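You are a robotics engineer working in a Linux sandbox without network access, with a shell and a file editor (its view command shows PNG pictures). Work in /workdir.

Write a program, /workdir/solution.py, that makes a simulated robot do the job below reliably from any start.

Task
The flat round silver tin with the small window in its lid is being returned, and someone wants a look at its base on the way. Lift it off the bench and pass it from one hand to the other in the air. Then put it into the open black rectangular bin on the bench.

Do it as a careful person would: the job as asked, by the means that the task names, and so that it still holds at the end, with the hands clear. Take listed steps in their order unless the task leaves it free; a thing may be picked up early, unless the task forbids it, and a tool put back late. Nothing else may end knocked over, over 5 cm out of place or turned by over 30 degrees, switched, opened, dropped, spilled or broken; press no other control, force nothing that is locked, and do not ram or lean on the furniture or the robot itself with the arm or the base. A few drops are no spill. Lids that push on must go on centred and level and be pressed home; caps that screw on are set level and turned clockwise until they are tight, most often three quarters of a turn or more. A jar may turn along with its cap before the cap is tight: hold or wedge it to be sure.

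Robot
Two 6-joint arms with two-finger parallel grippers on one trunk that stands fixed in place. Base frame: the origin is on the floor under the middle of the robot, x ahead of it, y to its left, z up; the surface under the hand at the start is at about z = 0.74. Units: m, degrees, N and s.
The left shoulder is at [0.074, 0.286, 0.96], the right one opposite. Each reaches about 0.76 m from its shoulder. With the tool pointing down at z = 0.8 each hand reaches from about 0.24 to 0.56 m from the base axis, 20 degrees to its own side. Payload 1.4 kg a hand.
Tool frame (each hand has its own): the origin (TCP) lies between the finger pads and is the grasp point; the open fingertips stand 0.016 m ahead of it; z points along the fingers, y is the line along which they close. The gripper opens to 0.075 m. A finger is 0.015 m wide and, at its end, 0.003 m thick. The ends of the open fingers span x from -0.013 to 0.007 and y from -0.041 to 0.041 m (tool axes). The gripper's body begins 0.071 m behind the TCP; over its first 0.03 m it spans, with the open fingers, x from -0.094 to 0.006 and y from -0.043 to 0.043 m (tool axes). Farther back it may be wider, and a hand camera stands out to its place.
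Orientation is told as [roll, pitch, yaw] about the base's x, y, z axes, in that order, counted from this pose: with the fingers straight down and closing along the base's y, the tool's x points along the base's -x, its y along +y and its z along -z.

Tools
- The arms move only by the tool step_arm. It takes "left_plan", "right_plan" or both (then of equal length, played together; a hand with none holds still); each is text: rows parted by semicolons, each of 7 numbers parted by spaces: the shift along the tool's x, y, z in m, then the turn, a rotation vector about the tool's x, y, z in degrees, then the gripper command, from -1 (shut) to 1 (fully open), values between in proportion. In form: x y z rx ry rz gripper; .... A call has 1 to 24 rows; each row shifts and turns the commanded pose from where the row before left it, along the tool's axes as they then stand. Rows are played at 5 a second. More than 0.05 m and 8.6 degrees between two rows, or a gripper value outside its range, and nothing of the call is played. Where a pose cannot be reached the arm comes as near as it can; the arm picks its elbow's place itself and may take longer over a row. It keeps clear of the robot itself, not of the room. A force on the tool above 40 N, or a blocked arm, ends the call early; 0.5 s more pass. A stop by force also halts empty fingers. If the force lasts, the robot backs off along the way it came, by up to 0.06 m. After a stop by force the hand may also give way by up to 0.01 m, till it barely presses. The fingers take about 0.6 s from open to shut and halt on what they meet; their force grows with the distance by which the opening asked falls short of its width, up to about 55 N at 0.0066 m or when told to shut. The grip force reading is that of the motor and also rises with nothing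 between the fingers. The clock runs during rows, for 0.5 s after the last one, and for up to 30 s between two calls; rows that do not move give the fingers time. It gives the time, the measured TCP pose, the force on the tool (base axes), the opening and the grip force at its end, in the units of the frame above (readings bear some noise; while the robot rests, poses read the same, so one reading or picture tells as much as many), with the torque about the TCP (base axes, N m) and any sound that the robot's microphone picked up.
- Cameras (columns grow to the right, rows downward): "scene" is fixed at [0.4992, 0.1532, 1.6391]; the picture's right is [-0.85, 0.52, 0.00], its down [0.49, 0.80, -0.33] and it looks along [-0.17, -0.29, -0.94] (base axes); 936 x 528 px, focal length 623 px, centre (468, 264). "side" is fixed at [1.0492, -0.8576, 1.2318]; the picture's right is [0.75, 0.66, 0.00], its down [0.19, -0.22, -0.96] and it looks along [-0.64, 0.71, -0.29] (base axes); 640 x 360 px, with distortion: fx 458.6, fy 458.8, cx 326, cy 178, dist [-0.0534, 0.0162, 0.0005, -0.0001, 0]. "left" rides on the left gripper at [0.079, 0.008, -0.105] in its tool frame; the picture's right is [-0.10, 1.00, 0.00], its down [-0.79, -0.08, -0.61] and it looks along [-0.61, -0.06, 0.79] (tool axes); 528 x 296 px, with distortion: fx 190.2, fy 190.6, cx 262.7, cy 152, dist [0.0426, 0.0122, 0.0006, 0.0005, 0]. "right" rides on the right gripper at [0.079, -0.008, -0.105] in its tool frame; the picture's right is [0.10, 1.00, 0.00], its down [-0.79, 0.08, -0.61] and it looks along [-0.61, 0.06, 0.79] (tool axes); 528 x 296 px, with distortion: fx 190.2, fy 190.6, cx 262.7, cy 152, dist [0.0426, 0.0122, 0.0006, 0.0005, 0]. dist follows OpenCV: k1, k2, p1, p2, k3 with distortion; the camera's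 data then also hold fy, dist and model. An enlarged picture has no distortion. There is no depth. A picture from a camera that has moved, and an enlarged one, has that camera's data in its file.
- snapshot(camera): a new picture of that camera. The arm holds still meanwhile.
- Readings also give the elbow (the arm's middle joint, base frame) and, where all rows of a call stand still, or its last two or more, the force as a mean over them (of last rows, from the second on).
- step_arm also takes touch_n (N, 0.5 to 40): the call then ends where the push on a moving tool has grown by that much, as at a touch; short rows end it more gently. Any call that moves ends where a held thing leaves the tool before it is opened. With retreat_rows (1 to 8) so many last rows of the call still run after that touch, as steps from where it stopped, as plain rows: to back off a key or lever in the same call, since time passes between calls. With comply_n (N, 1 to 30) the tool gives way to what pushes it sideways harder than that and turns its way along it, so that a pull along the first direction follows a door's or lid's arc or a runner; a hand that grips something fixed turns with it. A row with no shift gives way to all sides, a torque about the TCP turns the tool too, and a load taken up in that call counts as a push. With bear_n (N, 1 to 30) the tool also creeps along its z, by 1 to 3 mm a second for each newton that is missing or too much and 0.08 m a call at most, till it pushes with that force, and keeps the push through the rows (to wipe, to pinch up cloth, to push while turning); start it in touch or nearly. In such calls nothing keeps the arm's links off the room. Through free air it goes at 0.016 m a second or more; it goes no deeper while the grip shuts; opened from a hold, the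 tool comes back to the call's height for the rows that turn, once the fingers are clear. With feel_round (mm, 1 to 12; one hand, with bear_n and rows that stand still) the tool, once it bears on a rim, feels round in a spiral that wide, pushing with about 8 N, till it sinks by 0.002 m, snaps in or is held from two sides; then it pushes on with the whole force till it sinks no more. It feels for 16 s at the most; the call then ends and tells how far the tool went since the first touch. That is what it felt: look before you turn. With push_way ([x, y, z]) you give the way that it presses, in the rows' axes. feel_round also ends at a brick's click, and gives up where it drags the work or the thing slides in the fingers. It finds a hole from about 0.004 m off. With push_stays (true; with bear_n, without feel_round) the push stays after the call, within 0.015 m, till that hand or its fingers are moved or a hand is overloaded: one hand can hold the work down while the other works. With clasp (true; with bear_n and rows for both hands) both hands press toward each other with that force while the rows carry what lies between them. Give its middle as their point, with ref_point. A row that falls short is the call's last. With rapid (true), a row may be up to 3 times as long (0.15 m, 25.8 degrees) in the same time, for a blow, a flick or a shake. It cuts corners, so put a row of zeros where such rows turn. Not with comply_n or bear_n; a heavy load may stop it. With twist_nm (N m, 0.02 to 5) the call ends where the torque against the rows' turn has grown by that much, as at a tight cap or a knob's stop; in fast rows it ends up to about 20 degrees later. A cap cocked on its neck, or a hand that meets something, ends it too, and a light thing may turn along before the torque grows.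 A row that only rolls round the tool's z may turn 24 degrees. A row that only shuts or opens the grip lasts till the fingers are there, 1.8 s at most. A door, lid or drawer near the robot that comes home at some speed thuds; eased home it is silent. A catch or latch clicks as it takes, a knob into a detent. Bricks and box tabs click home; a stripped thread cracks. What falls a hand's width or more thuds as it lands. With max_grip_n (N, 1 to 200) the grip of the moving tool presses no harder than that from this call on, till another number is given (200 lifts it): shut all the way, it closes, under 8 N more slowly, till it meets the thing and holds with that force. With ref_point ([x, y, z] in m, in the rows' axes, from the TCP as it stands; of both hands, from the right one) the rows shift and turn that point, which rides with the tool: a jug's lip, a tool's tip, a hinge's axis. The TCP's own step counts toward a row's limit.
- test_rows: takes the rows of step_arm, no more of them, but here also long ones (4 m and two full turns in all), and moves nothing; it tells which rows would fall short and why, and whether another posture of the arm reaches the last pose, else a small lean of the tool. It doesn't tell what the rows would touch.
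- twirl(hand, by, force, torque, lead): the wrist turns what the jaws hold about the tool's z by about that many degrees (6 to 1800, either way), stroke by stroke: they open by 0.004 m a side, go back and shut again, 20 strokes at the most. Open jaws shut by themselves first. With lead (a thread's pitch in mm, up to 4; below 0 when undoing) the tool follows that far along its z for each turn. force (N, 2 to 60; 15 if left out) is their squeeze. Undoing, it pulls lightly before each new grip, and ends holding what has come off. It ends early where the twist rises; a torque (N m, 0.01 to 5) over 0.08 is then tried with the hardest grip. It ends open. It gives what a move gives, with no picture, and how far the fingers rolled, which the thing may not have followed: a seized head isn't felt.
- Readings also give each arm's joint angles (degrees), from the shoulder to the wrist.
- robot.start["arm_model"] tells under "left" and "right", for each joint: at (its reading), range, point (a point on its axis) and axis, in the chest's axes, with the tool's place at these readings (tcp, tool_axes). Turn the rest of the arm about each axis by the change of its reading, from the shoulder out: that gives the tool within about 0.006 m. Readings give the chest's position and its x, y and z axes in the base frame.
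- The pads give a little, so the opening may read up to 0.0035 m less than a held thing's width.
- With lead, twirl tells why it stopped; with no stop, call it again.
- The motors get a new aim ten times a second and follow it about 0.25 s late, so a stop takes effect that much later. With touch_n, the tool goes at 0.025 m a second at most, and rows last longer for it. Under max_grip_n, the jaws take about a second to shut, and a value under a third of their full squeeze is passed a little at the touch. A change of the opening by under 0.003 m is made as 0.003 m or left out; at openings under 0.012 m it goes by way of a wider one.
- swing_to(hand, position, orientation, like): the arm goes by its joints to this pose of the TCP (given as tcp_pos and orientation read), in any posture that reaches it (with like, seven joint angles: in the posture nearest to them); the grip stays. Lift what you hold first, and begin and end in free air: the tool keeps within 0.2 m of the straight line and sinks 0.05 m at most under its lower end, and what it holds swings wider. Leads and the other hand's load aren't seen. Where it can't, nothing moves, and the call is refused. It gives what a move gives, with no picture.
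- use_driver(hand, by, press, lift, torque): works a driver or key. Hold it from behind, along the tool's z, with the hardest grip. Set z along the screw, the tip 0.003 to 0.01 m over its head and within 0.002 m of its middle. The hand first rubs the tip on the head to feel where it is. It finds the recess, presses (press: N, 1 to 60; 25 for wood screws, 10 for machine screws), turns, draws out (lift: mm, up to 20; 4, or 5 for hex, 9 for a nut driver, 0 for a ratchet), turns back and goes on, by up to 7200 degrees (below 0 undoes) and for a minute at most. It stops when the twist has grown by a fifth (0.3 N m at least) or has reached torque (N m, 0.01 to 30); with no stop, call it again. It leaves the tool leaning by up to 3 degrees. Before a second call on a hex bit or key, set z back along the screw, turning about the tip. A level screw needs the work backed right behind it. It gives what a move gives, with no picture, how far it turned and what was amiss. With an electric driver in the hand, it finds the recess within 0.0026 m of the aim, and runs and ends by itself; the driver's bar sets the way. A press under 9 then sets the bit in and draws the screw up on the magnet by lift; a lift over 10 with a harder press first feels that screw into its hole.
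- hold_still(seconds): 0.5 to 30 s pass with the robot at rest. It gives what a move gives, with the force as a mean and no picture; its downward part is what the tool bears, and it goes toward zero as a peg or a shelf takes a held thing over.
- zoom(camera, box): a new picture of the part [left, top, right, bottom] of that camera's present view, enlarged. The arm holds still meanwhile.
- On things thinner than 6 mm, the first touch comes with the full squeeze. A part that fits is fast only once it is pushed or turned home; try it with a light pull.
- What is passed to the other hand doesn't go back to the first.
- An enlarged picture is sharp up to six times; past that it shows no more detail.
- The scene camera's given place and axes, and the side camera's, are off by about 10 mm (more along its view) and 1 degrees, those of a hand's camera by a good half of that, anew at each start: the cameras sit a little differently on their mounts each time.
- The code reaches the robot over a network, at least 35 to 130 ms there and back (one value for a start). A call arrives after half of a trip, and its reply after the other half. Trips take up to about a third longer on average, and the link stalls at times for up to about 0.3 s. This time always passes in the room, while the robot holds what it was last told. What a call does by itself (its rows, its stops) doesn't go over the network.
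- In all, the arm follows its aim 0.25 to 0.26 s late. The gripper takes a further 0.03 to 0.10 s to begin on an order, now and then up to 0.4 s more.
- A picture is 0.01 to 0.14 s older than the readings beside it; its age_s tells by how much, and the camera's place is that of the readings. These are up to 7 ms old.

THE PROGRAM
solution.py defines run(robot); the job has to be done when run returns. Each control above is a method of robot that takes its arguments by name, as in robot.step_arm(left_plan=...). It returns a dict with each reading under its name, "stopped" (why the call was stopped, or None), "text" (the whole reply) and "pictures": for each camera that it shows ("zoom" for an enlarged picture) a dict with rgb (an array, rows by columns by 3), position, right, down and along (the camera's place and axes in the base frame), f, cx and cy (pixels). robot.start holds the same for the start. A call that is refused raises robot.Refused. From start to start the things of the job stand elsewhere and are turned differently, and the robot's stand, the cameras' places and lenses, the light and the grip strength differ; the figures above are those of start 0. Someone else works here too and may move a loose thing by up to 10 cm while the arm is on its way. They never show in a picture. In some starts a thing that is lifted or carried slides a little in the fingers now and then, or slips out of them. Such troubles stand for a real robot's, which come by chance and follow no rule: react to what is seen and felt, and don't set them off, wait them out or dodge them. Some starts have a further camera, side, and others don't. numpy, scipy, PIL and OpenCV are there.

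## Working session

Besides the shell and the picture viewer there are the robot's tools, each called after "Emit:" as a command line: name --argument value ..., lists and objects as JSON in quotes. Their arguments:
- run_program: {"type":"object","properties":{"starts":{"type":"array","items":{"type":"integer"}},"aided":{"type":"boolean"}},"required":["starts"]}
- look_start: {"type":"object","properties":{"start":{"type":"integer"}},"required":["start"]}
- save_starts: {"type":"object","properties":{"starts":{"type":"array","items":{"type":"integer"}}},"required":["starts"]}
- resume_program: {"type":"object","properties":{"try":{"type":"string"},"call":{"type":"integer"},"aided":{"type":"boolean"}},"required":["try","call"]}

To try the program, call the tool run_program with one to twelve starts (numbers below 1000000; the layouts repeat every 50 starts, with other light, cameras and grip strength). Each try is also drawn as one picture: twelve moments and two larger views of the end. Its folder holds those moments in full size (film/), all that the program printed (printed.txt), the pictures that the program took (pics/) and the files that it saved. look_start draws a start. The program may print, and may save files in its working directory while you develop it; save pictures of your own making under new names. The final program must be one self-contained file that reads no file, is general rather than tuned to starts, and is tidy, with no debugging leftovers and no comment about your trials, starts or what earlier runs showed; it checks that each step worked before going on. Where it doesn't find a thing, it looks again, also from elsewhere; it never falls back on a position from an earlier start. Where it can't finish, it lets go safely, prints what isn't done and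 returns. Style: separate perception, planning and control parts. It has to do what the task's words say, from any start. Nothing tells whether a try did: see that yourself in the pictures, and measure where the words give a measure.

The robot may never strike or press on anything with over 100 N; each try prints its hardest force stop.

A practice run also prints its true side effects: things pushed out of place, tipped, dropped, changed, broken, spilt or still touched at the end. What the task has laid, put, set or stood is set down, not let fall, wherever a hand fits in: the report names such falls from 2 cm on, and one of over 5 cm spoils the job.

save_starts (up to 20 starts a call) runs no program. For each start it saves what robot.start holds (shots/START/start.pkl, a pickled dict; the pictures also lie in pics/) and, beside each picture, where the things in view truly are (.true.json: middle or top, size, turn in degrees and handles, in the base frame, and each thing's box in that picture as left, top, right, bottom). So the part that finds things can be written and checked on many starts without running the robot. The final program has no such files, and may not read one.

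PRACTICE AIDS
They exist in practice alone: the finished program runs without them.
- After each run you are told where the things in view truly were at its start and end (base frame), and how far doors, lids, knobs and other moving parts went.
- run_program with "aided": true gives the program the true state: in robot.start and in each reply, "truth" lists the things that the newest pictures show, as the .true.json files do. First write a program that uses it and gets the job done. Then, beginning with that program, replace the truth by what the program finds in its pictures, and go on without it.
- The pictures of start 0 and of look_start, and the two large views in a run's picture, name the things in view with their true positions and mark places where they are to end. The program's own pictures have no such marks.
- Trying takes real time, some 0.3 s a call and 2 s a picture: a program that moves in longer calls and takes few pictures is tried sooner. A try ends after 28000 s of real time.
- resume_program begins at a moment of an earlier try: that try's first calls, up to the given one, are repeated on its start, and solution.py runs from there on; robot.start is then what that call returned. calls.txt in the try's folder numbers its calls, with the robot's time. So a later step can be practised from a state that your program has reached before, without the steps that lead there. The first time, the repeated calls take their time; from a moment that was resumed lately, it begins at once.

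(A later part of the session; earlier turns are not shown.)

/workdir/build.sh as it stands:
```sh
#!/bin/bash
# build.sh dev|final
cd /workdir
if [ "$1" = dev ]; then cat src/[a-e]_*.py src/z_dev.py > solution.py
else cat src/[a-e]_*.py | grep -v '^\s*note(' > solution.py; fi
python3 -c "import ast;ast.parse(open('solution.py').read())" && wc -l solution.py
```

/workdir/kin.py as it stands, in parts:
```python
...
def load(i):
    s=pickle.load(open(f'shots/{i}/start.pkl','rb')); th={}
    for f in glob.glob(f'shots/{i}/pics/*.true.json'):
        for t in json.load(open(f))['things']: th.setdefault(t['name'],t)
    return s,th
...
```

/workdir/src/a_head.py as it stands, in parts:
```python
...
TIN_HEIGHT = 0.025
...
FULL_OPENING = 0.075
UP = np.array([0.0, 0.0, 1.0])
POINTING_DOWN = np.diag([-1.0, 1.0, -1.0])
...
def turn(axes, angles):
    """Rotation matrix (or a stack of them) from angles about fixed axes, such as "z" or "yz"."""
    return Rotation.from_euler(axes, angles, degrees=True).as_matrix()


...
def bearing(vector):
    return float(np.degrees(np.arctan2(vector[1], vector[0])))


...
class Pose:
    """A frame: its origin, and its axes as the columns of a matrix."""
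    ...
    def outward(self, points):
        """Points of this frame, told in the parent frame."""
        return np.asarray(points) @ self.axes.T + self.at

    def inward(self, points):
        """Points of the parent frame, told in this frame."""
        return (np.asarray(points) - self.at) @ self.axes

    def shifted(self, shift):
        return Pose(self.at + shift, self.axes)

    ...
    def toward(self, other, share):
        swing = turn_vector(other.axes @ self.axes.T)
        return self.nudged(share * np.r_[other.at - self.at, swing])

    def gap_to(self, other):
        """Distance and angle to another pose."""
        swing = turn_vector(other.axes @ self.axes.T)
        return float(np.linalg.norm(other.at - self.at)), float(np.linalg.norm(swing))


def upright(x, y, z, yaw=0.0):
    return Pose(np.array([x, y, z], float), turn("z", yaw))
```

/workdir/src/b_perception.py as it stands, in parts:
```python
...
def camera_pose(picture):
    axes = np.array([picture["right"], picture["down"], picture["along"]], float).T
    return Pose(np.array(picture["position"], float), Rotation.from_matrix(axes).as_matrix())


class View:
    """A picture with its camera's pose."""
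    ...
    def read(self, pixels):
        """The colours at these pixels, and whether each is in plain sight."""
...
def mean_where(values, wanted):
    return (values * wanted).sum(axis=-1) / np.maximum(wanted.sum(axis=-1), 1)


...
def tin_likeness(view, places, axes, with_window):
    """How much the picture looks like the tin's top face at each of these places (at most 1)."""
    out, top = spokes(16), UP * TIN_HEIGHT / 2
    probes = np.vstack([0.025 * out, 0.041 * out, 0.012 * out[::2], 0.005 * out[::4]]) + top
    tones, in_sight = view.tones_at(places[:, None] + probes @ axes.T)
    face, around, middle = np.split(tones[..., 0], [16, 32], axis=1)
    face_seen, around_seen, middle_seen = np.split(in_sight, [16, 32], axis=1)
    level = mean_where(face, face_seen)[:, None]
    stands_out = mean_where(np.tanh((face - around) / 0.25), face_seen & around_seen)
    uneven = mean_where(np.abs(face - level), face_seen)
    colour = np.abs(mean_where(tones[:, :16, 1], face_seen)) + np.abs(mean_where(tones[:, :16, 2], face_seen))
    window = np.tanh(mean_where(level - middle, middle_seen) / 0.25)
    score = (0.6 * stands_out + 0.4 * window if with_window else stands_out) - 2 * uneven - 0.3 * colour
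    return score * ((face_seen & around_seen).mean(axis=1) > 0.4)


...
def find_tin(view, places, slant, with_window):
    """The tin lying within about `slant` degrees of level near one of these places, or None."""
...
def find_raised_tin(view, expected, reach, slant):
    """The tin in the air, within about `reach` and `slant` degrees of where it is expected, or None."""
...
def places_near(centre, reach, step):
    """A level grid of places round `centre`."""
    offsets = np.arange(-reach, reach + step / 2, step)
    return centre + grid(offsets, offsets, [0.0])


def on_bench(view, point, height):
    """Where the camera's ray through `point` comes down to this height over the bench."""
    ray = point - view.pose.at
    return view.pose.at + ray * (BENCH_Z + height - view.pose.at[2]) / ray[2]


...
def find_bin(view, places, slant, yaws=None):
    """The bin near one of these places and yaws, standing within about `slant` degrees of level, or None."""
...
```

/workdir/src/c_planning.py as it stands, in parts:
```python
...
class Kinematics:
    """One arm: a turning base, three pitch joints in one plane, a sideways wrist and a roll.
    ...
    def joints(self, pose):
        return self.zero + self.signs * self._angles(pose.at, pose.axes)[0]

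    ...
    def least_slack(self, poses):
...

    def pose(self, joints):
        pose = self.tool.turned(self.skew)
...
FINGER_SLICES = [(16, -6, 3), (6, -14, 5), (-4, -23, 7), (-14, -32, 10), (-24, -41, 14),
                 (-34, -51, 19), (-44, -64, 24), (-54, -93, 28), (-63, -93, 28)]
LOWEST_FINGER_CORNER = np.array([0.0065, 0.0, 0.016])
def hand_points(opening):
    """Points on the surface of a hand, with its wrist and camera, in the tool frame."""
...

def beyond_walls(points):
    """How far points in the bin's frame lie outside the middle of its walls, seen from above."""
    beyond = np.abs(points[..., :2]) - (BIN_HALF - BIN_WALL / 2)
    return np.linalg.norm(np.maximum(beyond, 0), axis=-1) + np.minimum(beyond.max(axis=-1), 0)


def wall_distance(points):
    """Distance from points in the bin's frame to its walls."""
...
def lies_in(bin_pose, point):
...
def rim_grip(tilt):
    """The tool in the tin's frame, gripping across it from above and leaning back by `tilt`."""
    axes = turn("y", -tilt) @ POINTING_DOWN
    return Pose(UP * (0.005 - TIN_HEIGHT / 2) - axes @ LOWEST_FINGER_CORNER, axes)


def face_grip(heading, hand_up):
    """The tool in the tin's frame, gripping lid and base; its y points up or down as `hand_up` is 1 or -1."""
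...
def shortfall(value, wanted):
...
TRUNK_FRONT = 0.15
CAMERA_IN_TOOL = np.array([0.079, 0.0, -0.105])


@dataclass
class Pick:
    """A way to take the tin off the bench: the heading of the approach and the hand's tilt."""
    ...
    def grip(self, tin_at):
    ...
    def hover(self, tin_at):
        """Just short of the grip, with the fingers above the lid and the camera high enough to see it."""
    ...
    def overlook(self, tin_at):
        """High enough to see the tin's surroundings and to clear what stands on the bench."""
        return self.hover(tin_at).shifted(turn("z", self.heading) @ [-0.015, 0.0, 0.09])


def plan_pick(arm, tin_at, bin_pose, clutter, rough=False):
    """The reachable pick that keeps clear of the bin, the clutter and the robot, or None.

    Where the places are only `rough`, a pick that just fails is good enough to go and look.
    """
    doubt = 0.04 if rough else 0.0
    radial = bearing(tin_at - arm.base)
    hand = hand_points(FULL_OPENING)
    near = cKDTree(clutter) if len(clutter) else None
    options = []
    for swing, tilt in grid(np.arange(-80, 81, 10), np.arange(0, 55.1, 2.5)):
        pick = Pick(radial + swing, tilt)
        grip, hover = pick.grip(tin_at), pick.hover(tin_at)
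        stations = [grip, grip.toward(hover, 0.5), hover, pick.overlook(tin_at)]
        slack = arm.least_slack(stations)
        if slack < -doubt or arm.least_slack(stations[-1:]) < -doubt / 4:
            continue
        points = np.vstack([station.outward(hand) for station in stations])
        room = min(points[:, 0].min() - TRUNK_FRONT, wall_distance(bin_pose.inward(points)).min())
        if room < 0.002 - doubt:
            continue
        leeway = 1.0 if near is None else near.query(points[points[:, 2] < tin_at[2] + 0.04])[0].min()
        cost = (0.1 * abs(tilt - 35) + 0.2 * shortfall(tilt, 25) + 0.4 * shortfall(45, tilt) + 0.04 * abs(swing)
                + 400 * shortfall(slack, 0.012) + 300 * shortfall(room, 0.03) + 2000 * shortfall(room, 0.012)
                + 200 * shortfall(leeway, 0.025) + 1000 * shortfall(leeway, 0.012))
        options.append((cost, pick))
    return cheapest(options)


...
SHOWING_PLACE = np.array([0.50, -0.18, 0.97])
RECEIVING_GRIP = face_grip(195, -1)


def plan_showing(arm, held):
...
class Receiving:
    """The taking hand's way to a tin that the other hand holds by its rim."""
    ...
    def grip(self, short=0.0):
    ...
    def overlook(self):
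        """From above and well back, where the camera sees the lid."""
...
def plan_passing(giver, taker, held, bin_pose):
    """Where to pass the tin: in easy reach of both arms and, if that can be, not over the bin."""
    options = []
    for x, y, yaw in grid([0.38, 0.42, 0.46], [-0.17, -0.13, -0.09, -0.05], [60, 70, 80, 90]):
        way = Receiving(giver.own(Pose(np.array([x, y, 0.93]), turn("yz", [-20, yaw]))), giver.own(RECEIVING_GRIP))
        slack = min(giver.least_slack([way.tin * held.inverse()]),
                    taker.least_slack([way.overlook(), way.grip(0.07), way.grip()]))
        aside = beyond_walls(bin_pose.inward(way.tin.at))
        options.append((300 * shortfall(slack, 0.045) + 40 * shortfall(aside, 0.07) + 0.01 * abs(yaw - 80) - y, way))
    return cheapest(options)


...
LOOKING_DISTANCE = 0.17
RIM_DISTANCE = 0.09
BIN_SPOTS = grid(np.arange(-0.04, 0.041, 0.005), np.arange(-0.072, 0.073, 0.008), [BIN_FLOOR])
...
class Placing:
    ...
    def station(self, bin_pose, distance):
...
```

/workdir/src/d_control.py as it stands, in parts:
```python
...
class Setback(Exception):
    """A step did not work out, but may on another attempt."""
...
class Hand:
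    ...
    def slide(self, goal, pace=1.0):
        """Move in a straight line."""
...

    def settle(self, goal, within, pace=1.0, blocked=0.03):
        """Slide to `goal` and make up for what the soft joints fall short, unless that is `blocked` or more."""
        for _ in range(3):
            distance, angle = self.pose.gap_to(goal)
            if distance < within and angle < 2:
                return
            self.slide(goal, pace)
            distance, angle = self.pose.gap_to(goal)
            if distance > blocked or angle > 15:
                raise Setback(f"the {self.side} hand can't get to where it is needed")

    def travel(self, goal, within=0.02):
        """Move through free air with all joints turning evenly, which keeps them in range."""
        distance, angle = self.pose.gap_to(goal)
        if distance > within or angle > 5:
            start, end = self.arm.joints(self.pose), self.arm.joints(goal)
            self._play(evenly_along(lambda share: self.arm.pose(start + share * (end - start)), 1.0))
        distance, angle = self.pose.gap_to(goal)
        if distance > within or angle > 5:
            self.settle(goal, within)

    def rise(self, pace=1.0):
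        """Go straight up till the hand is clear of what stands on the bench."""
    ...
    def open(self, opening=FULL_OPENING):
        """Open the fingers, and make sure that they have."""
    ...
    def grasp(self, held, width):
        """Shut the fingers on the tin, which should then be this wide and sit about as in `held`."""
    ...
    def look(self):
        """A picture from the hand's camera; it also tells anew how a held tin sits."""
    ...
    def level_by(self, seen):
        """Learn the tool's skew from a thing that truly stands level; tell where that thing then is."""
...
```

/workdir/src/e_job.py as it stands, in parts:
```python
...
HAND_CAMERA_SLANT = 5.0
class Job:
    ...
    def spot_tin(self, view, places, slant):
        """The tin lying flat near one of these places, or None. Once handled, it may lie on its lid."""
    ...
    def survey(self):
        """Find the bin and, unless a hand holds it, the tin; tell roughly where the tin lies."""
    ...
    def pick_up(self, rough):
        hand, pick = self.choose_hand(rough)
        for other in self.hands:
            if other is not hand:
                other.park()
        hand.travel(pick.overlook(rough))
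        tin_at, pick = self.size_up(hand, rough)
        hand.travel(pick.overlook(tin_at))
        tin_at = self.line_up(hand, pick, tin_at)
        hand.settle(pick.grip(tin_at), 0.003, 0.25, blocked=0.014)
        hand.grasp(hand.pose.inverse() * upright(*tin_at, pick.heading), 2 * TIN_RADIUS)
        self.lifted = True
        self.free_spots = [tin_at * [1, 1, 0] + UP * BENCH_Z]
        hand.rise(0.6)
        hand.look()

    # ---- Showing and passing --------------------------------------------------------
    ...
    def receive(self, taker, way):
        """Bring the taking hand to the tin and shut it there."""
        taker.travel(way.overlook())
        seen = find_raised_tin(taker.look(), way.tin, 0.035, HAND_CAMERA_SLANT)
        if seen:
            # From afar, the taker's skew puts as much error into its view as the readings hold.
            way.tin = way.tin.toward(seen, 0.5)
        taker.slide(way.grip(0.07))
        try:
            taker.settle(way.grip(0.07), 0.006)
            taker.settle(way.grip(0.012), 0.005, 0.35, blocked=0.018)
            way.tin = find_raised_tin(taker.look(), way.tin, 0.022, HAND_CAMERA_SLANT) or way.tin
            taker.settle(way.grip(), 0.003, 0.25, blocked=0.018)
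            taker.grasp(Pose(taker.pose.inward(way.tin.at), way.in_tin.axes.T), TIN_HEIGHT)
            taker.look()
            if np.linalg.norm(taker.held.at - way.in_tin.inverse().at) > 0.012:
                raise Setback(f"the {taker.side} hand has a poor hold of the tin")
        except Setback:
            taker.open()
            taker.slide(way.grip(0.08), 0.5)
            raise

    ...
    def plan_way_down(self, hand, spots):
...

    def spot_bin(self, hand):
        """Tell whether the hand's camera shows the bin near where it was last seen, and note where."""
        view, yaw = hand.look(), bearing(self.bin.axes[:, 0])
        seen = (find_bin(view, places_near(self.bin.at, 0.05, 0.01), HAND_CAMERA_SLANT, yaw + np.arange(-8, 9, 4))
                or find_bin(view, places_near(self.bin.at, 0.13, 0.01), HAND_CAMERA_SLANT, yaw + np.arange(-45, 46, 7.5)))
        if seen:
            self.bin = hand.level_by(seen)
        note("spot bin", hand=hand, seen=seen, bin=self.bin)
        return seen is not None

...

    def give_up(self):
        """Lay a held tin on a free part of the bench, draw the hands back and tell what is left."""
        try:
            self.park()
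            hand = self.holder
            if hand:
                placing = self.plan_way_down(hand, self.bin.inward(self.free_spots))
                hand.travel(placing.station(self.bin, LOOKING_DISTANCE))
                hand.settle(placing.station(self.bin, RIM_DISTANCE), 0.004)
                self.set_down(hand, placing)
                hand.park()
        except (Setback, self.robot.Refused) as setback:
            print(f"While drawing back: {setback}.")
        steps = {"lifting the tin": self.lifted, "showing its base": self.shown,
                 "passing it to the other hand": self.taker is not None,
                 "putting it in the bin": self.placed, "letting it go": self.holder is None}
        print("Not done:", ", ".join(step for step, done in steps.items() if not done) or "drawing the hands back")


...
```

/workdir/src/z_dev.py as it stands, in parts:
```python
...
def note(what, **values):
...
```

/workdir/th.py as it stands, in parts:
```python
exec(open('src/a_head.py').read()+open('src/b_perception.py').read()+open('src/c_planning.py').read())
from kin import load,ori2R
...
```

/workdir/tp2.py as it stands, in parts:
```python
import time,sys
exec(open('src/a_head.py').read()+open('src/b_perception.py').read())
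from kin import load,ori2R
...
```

View /workdir/viz/m.png

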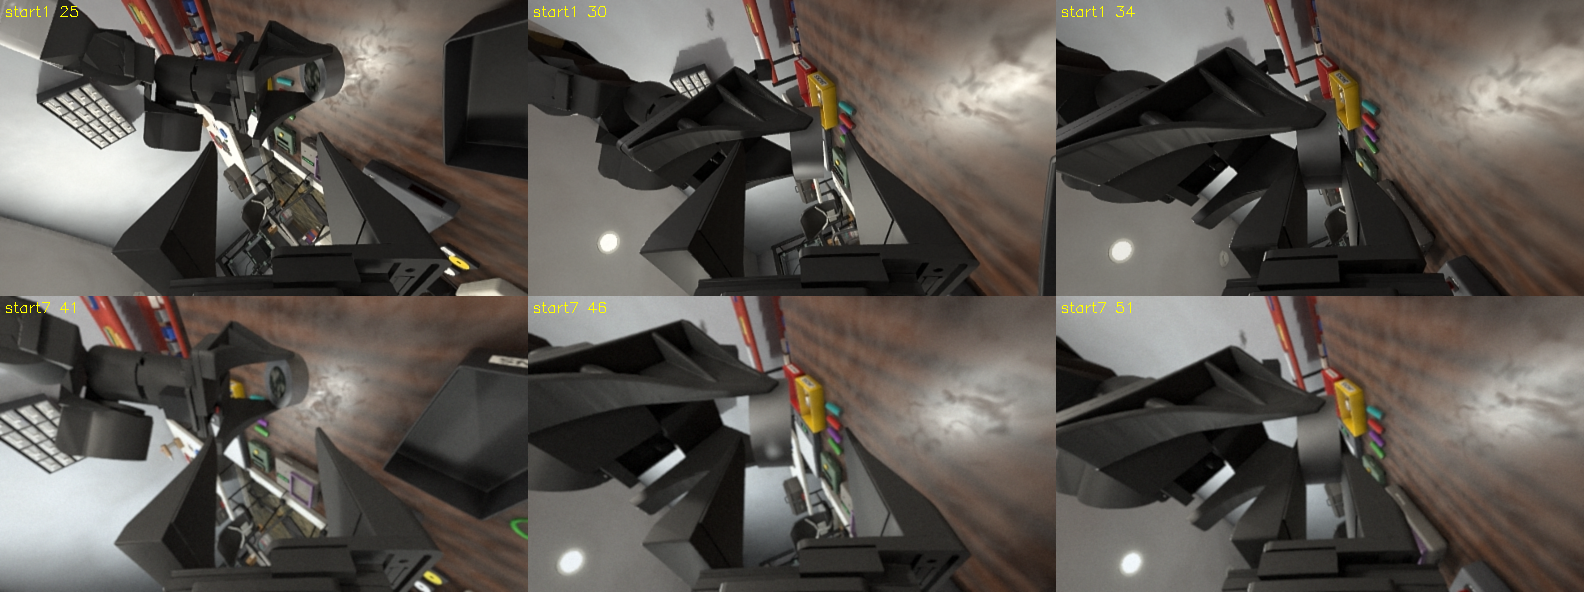

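```bash
cd /workdir && python3 - <<'EOF'
s=open('src/c_planning.py').read()
s=s.replace('''    axes = turn("y", -tilt) @ POINTING_DOWN
    return Pose(UP * (0.005 - TIN_HEIGHT / 2) - axes @ LOWEST_FINGER_CORNER, axes)
''','''    axes = turn("y", -tilt) @ POINTING_DOWN
    lowest = (OPEN_HAND @ axes[2]).min()
    return Pose(np.array([-axes[0] @ LOWEST_FINGER_CORNER, 0.0, 0.005 - TIN_HEIGHT / 2 - lowest]), axes)
''')
s=s.replace('''def beyond_walls(points):''','''OPEN_HAND = hand_points(FULL_OPENING)


def beyond_walls(points):''')
s=s.replace('''        """High enough to see the tin's surroundings and to clear what stands on the bench."""
        return self.hover(tin_at).shifted(turn("z", self.heading) @ [-0.015, 0.0, 0.09])
''','''        """Above all that stands near, with the tin and its surroundings in the camera's sight."""
        tilt = min(self.tilt, 40)
        axes = turn("yz", [-tilt, self.heading]) @ POINTING_DOWN
        camera = tin_at + 0.26 * turn("yz", [-tilt - 17, self.heading]) @ UP
        return Pose(camera - axes @ CAMERA_IN_TOOL, axes)
''')
s=s.replace('''    hand = hand_points(FULL_OPENING)
    near =''','''    near =''')
s=s.replace('np.arange(0, 55.1, 2.5)','np.arange(0, 57.6, 2.5)')
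s=s.replace('''        grip, hover = pick.grip(tin_at), pick.hover(tin_at)
        stations = [grip, grip.toward(hover, 0.5), hover, pick.overlook(tin_at)]
''','''        grip, hover, overlook = pick.grip(tin_at), pick.hover(tin_at), pick.overlook(tin_at)
        stations = [grip, grip.toward(hover, 0.5), hover, hover.toward(overlook, 0.4), overlook]
''')
s=s.replace('arm.least_slack(stations[-1:])','arm.least_slack([overlook])')
s=s.replace('station.outward(hand) for','station.outward(OPEN_HAND) for')
open('src/c_planning.py','w').write(s)
s=open('src/b_perception.py').read()
s=s.replace('uneven = mean_where(np.abs(face - level), face_seen)','uneven = mean_where(np.minimum(np.abs(face - level), 0.25), face_seen)')
s=s.replace('else stands_out) - 2 * uneven - 0.3 * colour','else stands_out) - 1.5 * uneven - 0.3 * colour')
open('src/b_perception.py','w').write(s)
EOF
cat > t12.py <<'EOF'
from lib import *
np.set_printoptions(precision=0)
def dense(op):
    p=hand_points(op); q=[p]
    half=500*op
    S=np.array(FINGER_SLICES,float)
    for z in np.arange(16,-63,-3):
        far=np.interp(-z,-S[:,0],S[:,1]); th=np.interp(-z,-S[:,0],S[:,2])
        q.append(np.array([(x,s*y,z) for s in(1,-1) for y in (half,half+th/2,half+th) for x in np.arange(far,7.1,3)])/1000)
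    return np.vstack(q)
G=dense(.066); T=dense(.075)
for hd in (165,180,195,210,225):
    line='heading %d: '%hd
    for tilt in (0,10,15,20,25,30,35,45,55):
        tree=cKDTree(rim_grip(tilt).outward(G)); w=Receiving(upright(0,0,0),face_grip(hd,-1))
        line+='t%d %2.0f/%2.0f/%2.0f  '%(tilt,*[1e3*tree.query(p.outward(T))[0].min() for p in (w.grip(),w.grip(.045),w.overlook())])
    print(line)
for i in (39,10,21,5,9,3,43,0,32,35,13,22,25,36):
    s,th=load(i); KR=Kinematics(s,'right')
    c=np.array(th['desiccant tin']['centre']); b=th['returns bin']; B=upright(*b['centre'][:2],0.74,b['yaw'])
    p=plan_pick(KR,c,B,[]); g=p.grip(c)
    print(i,c[:2]*1e3,'sw %3.0f t %4.1f'%(p.heading-bearing(c-KR.base),p.tilt),'slack',np.array([KR.least_slack([x]) for x in (g,p.hover(c),p.overlook(c))])*1e3,'corner %.0f'%(g.outward(LOWEST_FINGER_CORNER)[2]*1e3-740),'overlook',p.overlook(c).at*1e3)
EOF
python3 t12.py
```

```text
heading 165: t0  0/ 0/18  t10  0/11/18  t15  1/16/26  t20  0/21/35  t25  1/26/43  t30  1/30/51  t35  5/34/59  t45 12/42/75  t55 17/47/93  
heading 180: t0  0/ 4/15  t10  1/22/20  t15  2/25/28  t20  2/28/39  t25  6/31/47  t30 10/35/54  t35 14/39/62  t45 20/46/81  t55 23/51/99  
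heading 195: t0  1/ 2/18  t10  5/12/18  t15 10/13/26  t20 13/17/34  t25 15/21/42  t30 17/25/50  t35 18/29/57  t45 21/37/73  t55 22/43/91  
heading 210: t0  1/ 0/10  t10  1/ 1/23  t15  1/ 2/27  t20  3/ 6/28  t25  5/11/34  t30  9/16/41  t35 11/20/47  t45 15/29/62  t55 19/35/80  
heading 225: t0  0/ 0/26  t10  0/ 0/28  t15  0/ 1/33  t20  1/ 0/30  t25  1/ 2/33  t30  1/ 7/33  t35  4/11/36  t45  9/19/49  t55 14/25/65  
39 [709. -17.] sw  10 t 57.5 slack [14. 44. 21.] corner 16 overlook [634. -67. 864.]
10 [ 714. -109.] sw   0 t 47.5 slack [10. 40. 51.] corner 5 overlook [ 628. -134.  864.]
21 [ 715. -154.] sw   0 t 45.0 slack [10. 40. 61.] corner 5 overlook [ 627. -174.  864.]
5 [ 691. -159.] sw   0 t 40.0 slack [16. 45. 85.] corner 5 overlook [ 603. -179.  864.]
9 [601.  17.] sw   0 t 35.0 slack [14. 44. 70.] corner 5 overlook [532. -23. 871.]
3 [ 678. -264.] sw   0 t 35.0 slack [22. 52. 78.] corner 5 overlook [ 598. -269.  871.]
43 [ 668. -180.] sw   0 t 35.0 slack [22. 51. 78.] corner 5 overlook [ 590. -195.  871.]
0 [ 361. -252.] sw  40 t 35.0 slack [85. 78. 97.] corner 5 overlook [ 309. -312.  871.]
32 [ 365. -194.] sw  20 t 32.5 slack [89. 74. 84.] corner 5 overlook [ 307. -241.  875.]
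35 [ 371. -143.] sw  10 t 32.5 slack [104.  86.  90.] corner 5 overlook [ 311. -188.  875.]
13 [593. -63.] sw  30 t 37.5 slack [52. 75. 95.] corner 5 overlook [ 543. -132.  868.]
22 [527. -92.] sw  30 t 35.0 slack [115. 137. 147.] corner 5 overlook [ 480. -157.  871.]
25 [519.  -4.] sw   0 t 35.0 slack [ 95. 124. 147.] corner 5 overlook [452. -47. 871.]
36 [ 590. -141.] sw  30 t 35.0 slack [ 73.  96. 109.] corner 5 overlook [ 535. -199.  871.]
```

```bash
cd /workdir && cat > t13.py <<'EOF'
exec(open('t12.py').read().split('for hd in')[0])
for tilt in (15,25,35):
    tree=cKDTree(rim_grip(tilt).outward(G)); w=Receiving(upright(0,0,0),RECEIVING_GRIP)
    for short in (0.05,0.07,0.09):
        print(tilt,short,np.array([1e3*tree.query(w.overlook().toward(w.grip(short),s).outward(T))[0].min() for s in np.linspace(0,1,7)]))
s,th=load(39); KR=Kinematics(s,'right')
c=np.array(th['desiccant tin']['centre']); b=th['returns bin']; B=upright(*b['centre'][:2],0.74,b['yaw'])
for t in (50,52.5,55,57.5):
    for sw in (-10,0,10,20):
        p=Pick(bearing(c-KR.base)+sw,t); g=p.grip(c)
        print(t,sw,'slack %.0f room %.0f corner %.0f'%(KR.least_slack([g])*1e3,1e3*wall_distance(B.inward(g.outward(OPEN_HAND))).min(),g.outward(LOWEST_FINGER_CORNER)[2]*1e3-740),KR.joints(g),end=' | ')
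    print()
print(KR.limits)
EOF
python3 t13.py
```

```text
15 0.05 [26. 13.  1.  1.  4. 11. 15.]
15 0.07 [26. 16.  7.  2.  7. 19. 28.]
15 0.09 [26. 19. 14.  9. 14. 28. 42.]
25 0.05 [42. 29. 16. 10. 18. 23. 24.]
25 0.07 [42. 31. 22. 17. 26. 35. 41.]
25 0.09 [42. 34. 28. 26. 34. 46. 58.]
35 0.05 [57. 43. 32. 30. 35. 37. 34.]
35 0.07 [57. 46. 39. 38. 45. 51. 51.]
35 0.09 [57. 49. 45. 47. 55. 65. 70.]
50 -10 slack -10 room -1 corner 5 [25. 91. 14. 26. 99.  8.] | 50 0 slack -8 room 7 corner 5 [24. 91. 14. 25. 90. -0.] | 50 10 slack -10 room 15 corner 5 [22. 91. 14. 26. 81. -8.] | 50 20 slack -18 room 21 corner 5 [ 20.  91.  14.  28.  72. -16.] | 
52.5 -10 slack -2 room -1 corner 5 [25. 92. 14. 22. 99.  7.] | 52.5 0 slack 0 room 7 corner 5 [24. 90. 19. 19. 90. -0.] | 52.5 10 slack -2 room 16 corner 5 [22. 92. 14. 22. 81. -7.] | 52.5 20 slack -10 room 22 corner 5 [ 20.  92.  14.  24.  71. -15.] | 
55 -10 slack 6 room 0 corner 9 [ 26.  84.  31.  10. 100.   7.] | 55 0 slack 9 room 9 corner 9 [24. 82. 35.  8. 90. -0.] | 55 10 slack 6 room 17 corner 9 [22. 84. 31. 10. 80. -7.] | 55 20 slack -2 room 24 corner 9 [ 20.  92.  14.  21.  71. -14.] | 
57.5 -10 slack 14 room -0 corner 16 [ 26.  80.  40.   3. 100.   7.] | 57.5 0 slack 17 room 11 corner 16 [24. 78. 43.  1. 90. -0.] | 57.5 10 slack 14 room 19 corner 16 [21. 80. 40.  3. 80. -7.] | 57.5 20 slack 6 room 27 corner 16 [ 19.  84.  31.  10.  70. -14.] | 
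[[-148.  173.]
 [ -88.  118.]
 [   2.  175.]
 [ -88.   88.]
 [   2.  178.]
 [-118.  118.]]
```

```bash
cd /workdir && python3 - <<'EOF'
s=open('src/c_planning.py').read()
s=s.replace('''        if slack < -doubt or arm.least_slack([overlook]) < -doubt / 4:''','''        if slack < -0.004 - doubt or arm.least_slack([overlook]) < -doubt / 4:''')
s=s.replace('''        cost = (0.1 * abs(tilt - 35) + 0.2 * shortfall(tilt, 25) + 0.4 * shortfall(45, tilt) + 0.04 * abs(swing)
                + 400 * shortfall(slack, 0.012) + 300 * shortfall(room, 0.03) + 2000 * shortfall(room, 0.012)
                + 200 * shortfall(leeway, 0.025) + 1000 * shortfall(leeway, 0.012))
''','''        cost = (np.interp(tilt, *TILT_COSTS) + 0.04 * abs(swing) + 400 * shortfall(slack, 0.015)
                + 300 * shortfall(room, 0.03) + 2000 * shortfall(room, 0.012)
                + 200 * shortfall(leeway, 0.025) + 1000 * shortfall(leeway, 0.012))
''')
s=s.replace('''CAMERA_IN_TOOL = np.array([0.079, 0.0, -0.105])
''','''CAMERA_IN_TOOL = np.array([0.079, 0.0, -0.105])
# A steep hand leaves no room for the other one; a flat hand's camera keeps its fingers off the bench.
TILT_COSTS = np.array([(0, 25), (15, 6), (25, 1), (35, 0), (45, 1), (52.5, 4), (55, 7), (57.5, 13)]).T
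''')
s=s.replace('way.grip(0.07), way.grip()]','way.grip(IN_LINE), way.grip()]')
s=s.replace('''RECEIVING_GRIP = face_grip(195, -1)
''','''RECEIVING_GRIP = face_grip(195, -1)
IN_LINE = 0.09
''')
open('src/c_planning.py','w').write(s)

s=open('src/d_control.py').read()
old=s[s.index('    def settle('):s.index('    def travel(')]
s=s.replace(old,'''    def settle(self, goal, within, pace=1.0, tries=3):
        """Slide to `goal`, and make up for what the soft joints fall short unless something is in the way."""
        distance, angle = self.pose.gap_to(goal)
        for _ in range(tries):
            if distance < within and angle < 2:
                return
            self.slide(goal, pace)
            distance, angle = self.pose.gap_to(goal)
            if distance > 0.035:
                break
        if distance > within + 0.01 or angle > 10:
            raise Setback(f"the {self.side} hand can't get to where it is needed")

''')
open('src/d_control.py','w').write(s)

s=open('src/e_job.py').read()
s=s.replace('''        hand.settle(pick.grip(tin_at), 0.003, 0.25, blocked=0.014)
''','''        hand.settle(pick.grip(tin_at), 0.003, 0.25)
''')
s=s.replace('''        hand.rise(0.6)
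        hand.look()
''','''        hand.slide(hand.pose.shifted(0.04 * UP), 0.5)
        hand.slide(pick.overlook(tin_at), 0.7)
        hand.look()
''')
old=s[s.index('        seen = find_raised_tin(taker.look(), way.tin, 0.035'):s.index('            taker.grasp(')]
s=s.replace(old,'''        seen = find_raised_tin(taker.look(), way.tin, 0.04, HAND_CAMERA_SLANT)
        if seen:
            # From afar, the taker's skew spoils its view along the lid as much as the readings are off.
            way.tin = Pose(way.tin.outward(way.tin.inward(seen.at) * [0.5, 0.5, 1.0]), way.tin.axes)
        taker.slide(way.grip(IN_LINE))
        try:
            for short, reach in ((0.045, 0.03), (0.012, 0.02)):
                taker.settle(way.grip(short), 0.006, 0.4)
                way.tin = find_raised_tin(taker.look(), way.tin, reach, HAND_CAMERA_SLANT) or way.tin
            taker.settle(way.grip(), 0.003, 0.25)
''')
s=s.replace('taker.slide(way.grip(0.08), 0.5)','taker.slide(way.grip(IN_LINE), 0.5)')
old=s[s.index('    def spot_bin('):s.index('    def give_up(')]
s=s.replace(old,'''    def spot_bin(self, view):
        """The bin in a hand camera's view: about where it was last seen, else farther off, else None."""
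        yaw = bearing(self.bin.axes[:, 0])
        for reach, yaws in ((0.05, np.arange(-8, 9, 4)), (0.13, np.arange(-45, 46, 7.5))):
            seen = find_bin(view, places_near(self.bin.at, reach, 0.01), HAND_CAMERA_SLANT, yaw + yaws)
            if seen:
                return seen
        return None

    def follow_bin(self, hand):
        """Note where the hand now sees the bin; tell how far that is from where it was thought to be."""
        before, seen = self.bin, self.spot_bin(hand.look())
        if seen is None:
            self.survey()
            raise Setback("the bin was not where it had been seen")
        self.bin = hand.level_by(seen)
        note("follow bin", hand=hand, seen=seen, bin=self.bin)
        return self.bin.gap_to(before)[0]

    def set_down(self, hand, placing):
        """From just over the rim, lower the tin till it stands, let it go and draw the hand out."""
        hand.settle(placing.station(self.bin, RIM_DISTANCE), 0.003, 0.7)
        hand.settle(placing.station(self.bin, 0.03), 0.004, 0.35, tries=2)
        hand.settle(placing.station(self.bin, 0).shifted(-0.004 * UP), 0.007, 0.15, tries=2)
        note("down", gap=hand.pose.at - placing.station(self.bin, 0).at)
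        hand.open(placing.opening)
        hand.slide(placing.station(self.bin, 0.05), 0.2)
        hand.slide(placing.station(self.bin, LOOKING_DISTANCE), 0.6)

    def put_in_bin(self):
        hand = self.holder
        hand.rise()
        hand.travel(self.plan_way_down(hand, BIN_SPOTS).station(self.bin, LOOKING_DISTANCE))
        self.follow_bin(hand)
        placing = self.plan_way_down(hand, BIN_SPOTS)
        hand.travel(placing.station(self.bin, LOOKING_DISTANCE))
        for distance in (RIM_DISTANCE + 0.03, RIM_DISTANCE):
            hand.settle(placing.station(self.bin, distance), 0.004, 0.7)
            if self.follow_bin(hand) > 0.03:
                raise Setback("the bin has moved")
        self.set_down(hand, placing)
        view = hand.look()
        bin_pose = self.spot_bin(view)
        tin = bin_pose and self.spot_tin(view, bin_pose.outward(BIN_SPOTS + UP * TIN_HEIGHT / 2), HAND_CAMERA_SLANT)
        note("check", tin=tin)
        if tin is None or not lies_in(bin_pose, tin.at):
            raise Setback("the tin is not yet seen in the bin")
        self.placed = True

''')
s=s.replace('''                hand.settle(placing.station(self.bin, RIM_DISTANCE), 0.004)
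''','')
open('src/e_job.py','w').write(s)
EOF
./build.sh dev && python3 t12.py | tail -14 && (OMP_NUM_THREADS=1 python3 tp3.py 0 25 > /tmp/a.txt & OMP_NUM_THREADS=1 python3 tp3.py 25 50 > /tmp/b.txt; wait) 2>&1 | tail -3
```

```text
1365 solution.py
39 [709. -17.] sw  10 t 55.0 slack [ 6. 36. 21.] corner 9 overlook [634. -67. 864.]
10 [ 714. -109.] sw   0 t 50.0 slack [19. 49. 51.] corner 5 overlook [ 628. -134.  864.]
21 [ 715. -154.] sw   0 t 47.5 slack [20. 49. 61.] corner 5 overlook [ 627. -174.  864.]
5 [ 691. -159.] sw   0 t 40.0 slack [16. 45. 85.] corner 5 overlook [ 603. -179.  864.]
9 [601.  17.] sw   0 t 37.5 slack [25. 55. 87.] corner 5 overlook [528. -26. 868.]
3 [ 678. -264.] sw   0 t 35.0 slack [22. 52. 78.] corner 5 overlook [ 598. -269.  871.]
43 [ 668. -180.] sw   0 t 35.0 slack [22. 51. 78.] corner 5 overlook [ 590. -195.  871.]
0 [ 361. -252.] sw  40 t 35.0 slack [85. 78. 97.] corner 5 overlook [ 309. -312.  871.]
32 [ 365. -194.] sw  20 t 32.5 slack [89. 74. 84.] corner 5 overlook [ 307. -241.  875.]
35 [ 371. -143.] sw  10 t 32.5 slack [104.  86.  90.] corner 5 overlook [ 311. -188.  875.]
13 [593. -63.] sw  30 t 37.5 slack [52. 75. 95.] corner 5 overlook [ 543. -132.  868.]
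22 [527. -92.] sw  30 t 35.0 slack [115. 137. 147.] corner 5 overlook [ 480. -157.  871.]
25 [519.  -4.] sw   0 t 35.0 slack [ 95. 124. 147.] corner 5 overlook [452. -47. 871.]
36 [ 590. -141.] sw  30 t 35.0 slack [ 73.  96. 109.] corner 5 overlook [ 535. -199.  871.]
    f=find_tin(v,places_near(np.array([0.5,-0.1,0.7525]),0.4,0.005),np.eye(3),1.0)
  File "<string>", line 384, in find_tin
ValueError: setting an array element with a sequence. The requested array has an inhomogeneous shape after 1 dimensions. The detected shape was (5,) + inhomogeneous part.
```

```bash
cd /workdir && cat > tp3.py <<'EOF'
import lib
from lib import *
np.set_printoptions(precision=0)
N=[]
lib.note=lambda w,**k: N.append((w,k))
lo,hi=int(sys.argv[1]),int(sys.argv[2])
M=np.array([0.5,0,0.74])
for i in range(lo,hi):
    s,th=load(i); c=np.array(th['desiccant tin']['centre']); b=np.array(th['returns bin']['centre'])*[1,1,0]+[0,0,0.74]; line='%2d'%i
    for cam in ('scene','side'):
        if cam not in s['pictures']: continue
        v=View(s['pictures'][cam],camera_pose(s['pictures'][cam]))
        places=places_near(M+UP*.0125,0.55,0.005)
        f=find_tin(v,places,1.0,True)
        e=np.linalg.norm((on_bench(v,f.at,.0125)-c)[:2]) if f else None
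        if e is None or e>0.05: line+=' %s TIN %s'%(cam,e)
        g=find_bin(v,places_near(M,0.4,0.01),1.0)
        e=np.linalg.norm((on_bench(v,g.at,0)-b)[:2]) if g else None
        if e is None or e>0.05: line+=' %s BIN %s'%(cam,e)
        far=places[np.linalg.norm(places-c,axis=1)>0.09]
        for w in (True,False):
            N.clear(); f=find_tin(v,far,1.0,w)
            if f: line+=' %s FALSE w%d %s %s'%(cam,w,f.at*1e3,['%.2f/%.2f'%(k['fit'].fitting,k['likeness']) for _,k in N if k['fit'].pose is f])
        pl=places_near(M,0.4,0.01); N.clear(); g=find_bin(v,pl[np.linalg.norm(pl-b,axis=1)>0.16],1.0)
        if g: line+=' %s FALSEBIN %s %s'%(cam,g.at*1e3,['%.2f/%.2f'%(k['fit'].fitting,k['likeness']) for _,k in N if k['fit'].pose is g])
    if len(line)>2: print(line,flush=True)
EOF
(OMP_NUM_THREADS=1 python3 tp3.py 0 25 > /tmp/a.txt & OMP_NUM_THREADS=1 python3 tp3.py 25 50 > /tmp/b.txt; wait) 2>&1 | tail -3; cat /tmp/a.txt /tmp/b.txt
```

```text
 2 side FALSE w0 [ 133. -302.  753.] ['0.73/0.40']
 5 scene FALSE w0 [1040.   63.  755.] ['0.69/0.65'] side FALSE w0 [811.  49. 756.] ['0.71/0.60']
 8 side FALSE w0 [973. 125. 752.] ['0.77/0.74']
 9 side FALSE w0 [984. 299. 752.] ['0.68/0.59']
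11 side FALSE w0 [1012.   81.  753.] ['0.75/0.71']
12 side BIN None
14 side BIN None
16 side BIN None
18 side FALSE w0 [1003.  538.  754.] ['0.75/0.57']
20 side FALSE w1 [ 929. -359.  752.] ['0.68/0.31'] side FALSE w0 [ 988. -212.  753.] ['0.79/0.64']
21 side FALSE w0 [1016.  316.  750.] ['0.72/0.69']
22 side FALSE w1 [ 784. -371.  752.] ['0.65/0.35'] side FALSE w0 [ 953. -395.  753.] ['0.88/0.71']
24 side FALSE w0 [ 766. -514.  753.] ['0.67/0.57']
29 side FALSE w0 [921. 433. 748.] ['0.73/0.63']
30 side FALSE w0 [ 954. -290.  750.] ['0.92/0.64']
33 side FALSE w0 [1042. -466.  754.] ['0.90/0.68']
34 side FALSE w0 [792.  47. 754.] ['0.70/0.54']
37 side BIN None
38 side TIN None
40 side FALSE w0 [1043. -337.  751.] ['0.94/0.78']
42 side FALSE w0 [812. 295. 753.] ['0.65/0.33']
43 side FALSE w0 [ 954. -239.  752.] ['0.90/0.47']
46 side FALSE w0 [963. 205. 753.] ['0.78/0.40']
```

Emit:
run_program --starts '[39,10,36,5,22,32]' --aided true

```text
start 39: the program ran to its end; ended at 79 s after 58 calls; force stops 0; side effects: none; picture: runs/008_start39/film.png
truly, at the start (base frame, m): desiccant tin middle [0.709, -0.017, 0.752], turned -93.0 degrees; returns bin middle [0.586, 0.139, 0.775], turned 176.0 degrees; lithium cell middle [0.618, -0.27, 0.749], turned -83.0 degrees
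truly, at the end (base frame, m): desiccant tin middle [0.576, 0.095, 0.756], turned -37.0 degrees; returns bin middle [0.586, 0.139, 0.775], turned 176.0 degrees; keystone jack middle [0.616, -0.37, 0.755], turned -98.0 degrees; keystone jack middle [0.617, -0.401, 0.755], turned -107.0 degrees; white test lead middle [0.601, 0.424, 0.743]; lithium cell middle [0.618, -0.27, 0.749], turned -83.0 degrees; keystone jack middle [0.621, -0.438, 0.755], turned -114.0 degrees; keystone jack middle [0.668, -0.372, 0.755], turned -108.0 degrees; lithium cell middle [0.662, -0.27, 0.749], turned -88.0 degrees; keystone jack middle [0.666, -0.405, 0.755], turned -97.0 degrees; jacks bin middle [0.665, -0.41, 0.762], turned -90.0 degrees; keystone jack middle [0.67, -0.441, 0.755], turned -65.0 degrees; white lead second plug middle [0.582, 0.573, 0.746], turned 0.0 degrees; green test lead middle [0.671, 0.424, 0.743]; white lead first plug middle [0.622, 0.548, 0.746], turned 0.0 degrees; lithium cell middle [0.706, -0.27, 0.749], turned -93.0 degrees
truly, parts that move: insert press power switch turns from -24 (shut) to 24 (open) degrees: -24 at the start, -24 to -24 on the way, -24 at the end; cell tester test button slides from 0 (shut) to 3 (open) mm: -0 at the start, -0 to -0 on the way, -0 at the end; insert press handle slides from 0 (shut) to 62 (open) mm: -0 at the start, -0 to -0 on the way, -0 at the end
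Done: the tin was passed from hand to hand and lies in the bin.

start 10: the program ran to its end; ended at 75 s after 57 calls; force stops 0; side effects: none; picture: runs/008_start10/film.png
truly, at the start (base frame, m): desiccant tin middle [0.714, -0.109, 0.752], turned -99.0 degrees; returns bin middle [0.489, 0.084, 0.775], turned -61.0 degrees; keystone jack middle [0.617, -0.451, 0.755], turned -107.0 degrees; keystone jack middle [0.616, -0.42, 0.755], turned -98.0 degrees; keystone jack middle [0.621, -0.488, 0.755], turned -114.0 degrees
truly, at the end (base frame, m): desiccant tin middle [0.464, 0.045, 0.756], turned -36.0 degrees; returns bin middle [0.489, 0.084, 0.775], turned -61.0 degrees; white test lead middle [0.601, 0.374, 0.743]; lithium cell middle [0.618, -0.32, 0.749], turned -83.0 degrees; keystone jack middle [0.616, -0.42, 0.755], turned -98.0 degrees; keystone jack middle [0.617, -0.451, 0.755], turned -107.0 degrees; white lead second plug middle [0.582, 0.523, 0.746], turned 0.0 degrees; keystone jack middle [0.621, -0.488, 0.755], turned -114.0 degrees; lithium cell middle [0.662, -0.32, 0.749], turned -88.0 degrees; white lead first plug middle [0.622, 0.498, 0.746], turned 0.0 degrees; keystone jack middle [0.668, -0.422, 0.755], turned -108.0 degrees; green test lead middle [0.671, 0.374, 0.743]; keystone jack middle [0.666, -0.455, 0.755], turned -97.0 degrees; jacks bin middle [0.665, -0.46, 0.762], turned -90.0 degrees; keystone jack middle [0.67, -0.491, 0.755], turned -65.0 degrees; lithium cell middle [0.706, -0.32, 0.749], turned -93.0 degrees
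truly, parts that move: insert press power switch turns from -24 (shut) to 24 (open) degrees: -24 at the start, -24 to -24 on the way, -24 at the end; insert press handle slides from 0 (shut) to 62 (open) mm: -0 at the start, -0 to -0 on the way, -0 at the end; cell tester test button slides from 0 (shut) to 3 (open) mm: -0 at the start, -0 to -0 on the way, -0 at the end
Done: the tin was passed from hand to hand and lies in the bin.

start 36: the program ran to its end; ended at 83 s after 70 calls; force stops 0; side effects: none; picture: runs/008_start36/film.png
truly, at the start (base frame, m): desiccant tin middle [0.59, -0.141, 0.752], turned -161.0 degrees; returns bin middle [0.64, 0.039, 0.775], turned 4.0 degrees; keystone jack middle [0.616, -0.47, 0.755], turned -98.0 degrees; keystone jack middle [0.617, -0.501, 0.755], turned -107.0 degrees
truly, at the end (base frame, m): desiccant tin middle [0.657, -0.008, 0.756], turned -58.0 degrees; returns bin middle [0.64, 0.039, 0.775], turned 4.0 degrees; white test lead middle [0.601, 0.324, 0.743]; white lead second plug middle [0.582, 0.473, 0.746], turned 0.0 degrees; lithium cell middle [0.618, -0.37, 0.749], turned -83.0 degrees; white lead first plug middle [0.622, 0.448, 0.746], turned 0.0 degrees; keystone jack middle [0.616, -0.47, 0.755], turned -98.0 degrees; lithium cell middle [0.662, -0.37, 0.749], turned -88.0 degrees; green test lead middle [0.671, 0.324, 0.743]; green lead second plug middle [0.652, 0.473, 0.746], turned 0.0 degrees; keystone jack middle [0.621, -0.538, 0.755], turned -114.0 degrees; jacks bin middle [0.665, -0.51, 0.762], turned -90.0 degrees; lithium cell middle [0.706, -0.37, 0.749], turned -93.0 degrees; green lead first plug middle [0.692, 0.448, 0.746], turned 0.0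 degrees
truly, parts that move: insert press power switch turns from -24 (shut) to 24 (open) degrees: -24 at the start, -24 to -24 on the way, -24 at the end; cell tester test button slides from 0 (shut) to 3 (open) mm: -0 at the start, -0 to -0 on the way, -0 at the end; insert press handle slides from 0 (shut) to 62 (open) mm: -0 at the start, -0 to -0 on the way, -0 at the end; label printer print button slides from 0 (shut) to 3 (open) mm: -0 at the start, -0 to -0 on the way, -0 at the end; cable tester test button slides from 0 (shut) to 3 (open) mm: -0 at the start, -0 to -0 on the way, -0 at the end
Setback: the tin has moved.
Done: the tin was passed from hand to hand and lies in the bin.

start 5: the program ran to its end; ended at 69 s after 45 calls; force stops 0; side effects: none; picture: runs/008_start5/film.png
truly, at the start (base frame, m): desiccant tin middle [0.691, -0.159, 0.752], turned -42.0 degrees; returns bin middle [0.601, 0.084, 0.775], turned -180.0 degrees; lithium cell middle [0.568, -0.32, 0.749], turned -83.0 degrees; white test lead middle [0.551, 0.374, 0.743]; lithium cell middle [0.612, -0.32, 0.749], turned -88.0 degrees; keystone jack middle [0.566, -0.42, 0.755], turned -98.0 degrees
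truly, at the end (base frame, m): desiccant tin middle [0.691, -0.159, 0.752], turned -42.0 degrees; returns bin middle [0.601, 0.084, 0.775], turned -180.0 degrees; lithium cell middle [0.568, -0.32, 0.749], turned -83.0 degrees; white test lead middle [0.551, 0.374, 0.743]; keystone jack middle [0.566, -0.42, 0.755], turned -98.0 degrees; keystone jack middle [0.567, -0.451, 0.755], turned -107.0 degrees; lithium cell middle [0.612, -0.32, 0.749], turned -88.0 degrees; keystone jack middle [0.571, -0.487, 0.755], turned -114.0 degrees; white lead second plug middle [0.532, 0.523, 0.746], turned 0.0 degrees; keystone jack middle [0.618, -0.422, 0.755], turned -108.0 degrees; white lead first plug middle [0.572, 0.498, 0.746], turned 0.0 degrees; green test lead middle [0.621, 0.374, 0.743]; keystone jack middle [0.616, -0.455, 0.755], turned -97.0 degrees; jacks bin middle [0.615, -0.46, 0.762], turned -90.0 degrees; lithium cell middle [0.656, -0.32, 0.749], turned -93.0 degrees; keystone jack middle [0.62, -0.491, 0.755], turned -65.0 degrees
truly, parts that move: insert press power switch turns from -24 (shut) to 24 (open) degrees: -24 at the start, -24 to -24 on the way, -24 at the end; cell tester test button slides from 0 (shut) to 3 (open) mm: -0 at the start, -0 to -0 on the way, -0 at the end
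Setback: the tin is not where it was seen.
Setback: the tin is not where it was seen.
Setback: the tin is not where it was seen.
Setback: the tin is not where it was seen.
Setback: the tin is not where it was seen.
Setback: the tin is not where it was seen.
Setback: the tin is not where it was seen.
Setback: the tin is not where it was seen.
Setback: the tin is not where it was seen.
Setback: the tin is not where it was seen.
Not done: lifting the tin, showing its base, passing it to the other hand, putting it in the bin

start 22: the program ran to its end; ended at 75 s after 56 calls; force stops 0; side effects: none; picture: runs/008_start22/film.png
truly, at the start (base frame, m): desiccant tin middle [0.527, -0.092, 0.752], turned 141.0 degrees; returns bin middle [0.522, 0.104, 0.775], turned -156.0 degrees; lithium cell middle [0.518, -0.32, 0.749], turned -83.0 degrees; lithium cell middle [0.562, -0.32, 0.749], turned -88.0 degrees; lithium cell middle [0.606, -0.32, 0.749], turned -93.0 degrees; keystone jack middle [0.516, -0.42, 0.755], turned -98.0 degrees; white test lead middle [0.501, 0.374, 0.743]; insert press power switch middle [0.684, 0.022, 0.795], turned to -24.0 degrees (shut -24.0, open 24.0)
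truly, at the end (base frame, m): desiccant tin middle [0.535, 0.061, 0.756], turned -146.0 degrees; returns bin middle [0.522, 0.104, 0.775], turned -156.0 degrees; lithium cell middle [0.518, -0.32, 0.749], turned -83.0 degrees; white test lead middle [0.501, 0.374, 0.743]; keystone jack middle [0.516, -0.42, 0.755], turned -98.0 degrees; keystone jack middle [0.517, -0.451, 0.755], turned -107.0 degrees; lithium cell middle [0.562, -0.32, 0.749], turned -88.0 degrees; keystone jack middle [0.521, -0.487, 0.755], turned -114.0 degrees; keystone jack middle [0.568, -0.422, 0.755], turned -108.0 degrees; green test lead middle [0.571, 0.374, 0.743]; keystone jack middle [0.566, -0.455, 0.755], turned -97.0 degrees; jacks bin middle [0.565, -0.46, 0.762], turned -90.0 degrees; lithium cell middle [0.606, -0.32, 0.749], turned -93.0 degrees; keystone jack middle [0.57, -0.491, 0.755], turned -65.0 degrees; green lead first plug middle [0.592, 0.498, 0.746], turned 0.0 degrees; lithium cell middle [0.65, -0.32, 0.749], turned -98.0 degrees
truly, parts that move: insert press power switch turns from -24 (shut) to 24 (open) degrees: -24 at the start, -24 to -24 on the way, -24 at the end; cell tester test button slides from 0 (shut) to 3 (open) mm: -0 at the start, -0 to -0 on the way, -0 at the end; insert press handle slides from 0 (shut) to 62 (open) mm: -0 at the start, -0 to -0 on the way, -0 at the end; cable tester power switch turns from -24 (shut) to 24 (open) degrees: -24 at the start, -24 to -24 on the way, -24 at the end
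Done: the tin was passed from hand to hand and lies in the bin.

start 32: the program ran to its end; ended at 75 s after 61 calls; force stops 0; side effects: none; picture: runs/008_start32/film.png
truly, at the start (base frame, m): desiccant tin middle [0.365, -0.194, 0.752], turned -31.0 degrees; returns bin middle [0.439, 0.091, 0.775], turned 169.0 degrees; lithium cell middle [0.518, -0.32, 0.749], turned -83.0 degrees; lithium cell middle [0.562, -0.32, 0.749], turned -88.0 degrees; keystone jack middle [0.516, -0.42, 0.755], turned -98.0 degrees; lithium cell middle [0.606, -0.32, 0.749], turned -93.0 degrees; keystone jack middle [0.517, -0.451, 0.755], turned -107.0 degrees; white test lead middle [0.501, 0.374, 0.743]
truly, at the end (base frame, m): desiccant tin middle [0.434, 0.041, 0.756], turned 30.0 degrees; returns bin middle [0.439, 0.091, 0.775], turned 169.0 degrees; lithium cell middle [0.518, -0.32, 0.749], turned -83.0 degrees; white test lead middle [0.501, 0.374, 0.743]; keystone jack middle [0.516, -0.42, 0.755], turned -98.0 degrees; keystone jack middle [0.517, -0.451, 0.755], turned -107.0 degrees; lithium cell middle [0.562, -0.32, 0.749], turned -88.0 degrees; keystone jack middle [0.521, -0.487, 0.755], turned -114.0 degrees; white lead second plug middle [0.482, 0.523, 0.746], turned 0.0 degrees; green test lead middle [0.571, 0.374, 0.743]; keystone jack middle [0.568, -0.422, 0.755], turned -108.0 degrees; white lead first plug middle [0.522, 0.498, 0.746], turned 0.0 degrees; keystone jack middle [0.566, -0.455, 0.755], turned -97.0 degrees; jacks bin middle [0.565, -0.46, 0.762], turned -90.0 degrees; lithium cell middle [0.606, -0.32, 0.749], turned -93.0 degrees; keystone jack middle [0.57, -0.491, 0.755], turned -65.0 degrees
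truly, parts that move: insert press power switch turns from -24 (shut) to 24 (open) degrees: -24 at the start, -24 to -24 on the way, -24 at the end; cell tester test button slides from 0 (shut) to 3 (open) mm: -0 at the start, -0 to -0 on the way, -0 at the end; insert press handle slides from 0 (shut) to 62 (open) mm: -0 at the start, -0 to -0 on the way, -0 at the end; cable tester test button slides from 0 (shut) to 3 (open) mm: -0 at the start, -0 to -0 on the way, -0 at the end
Done: the tin was passed from hand to hand and lies in the bin.
```

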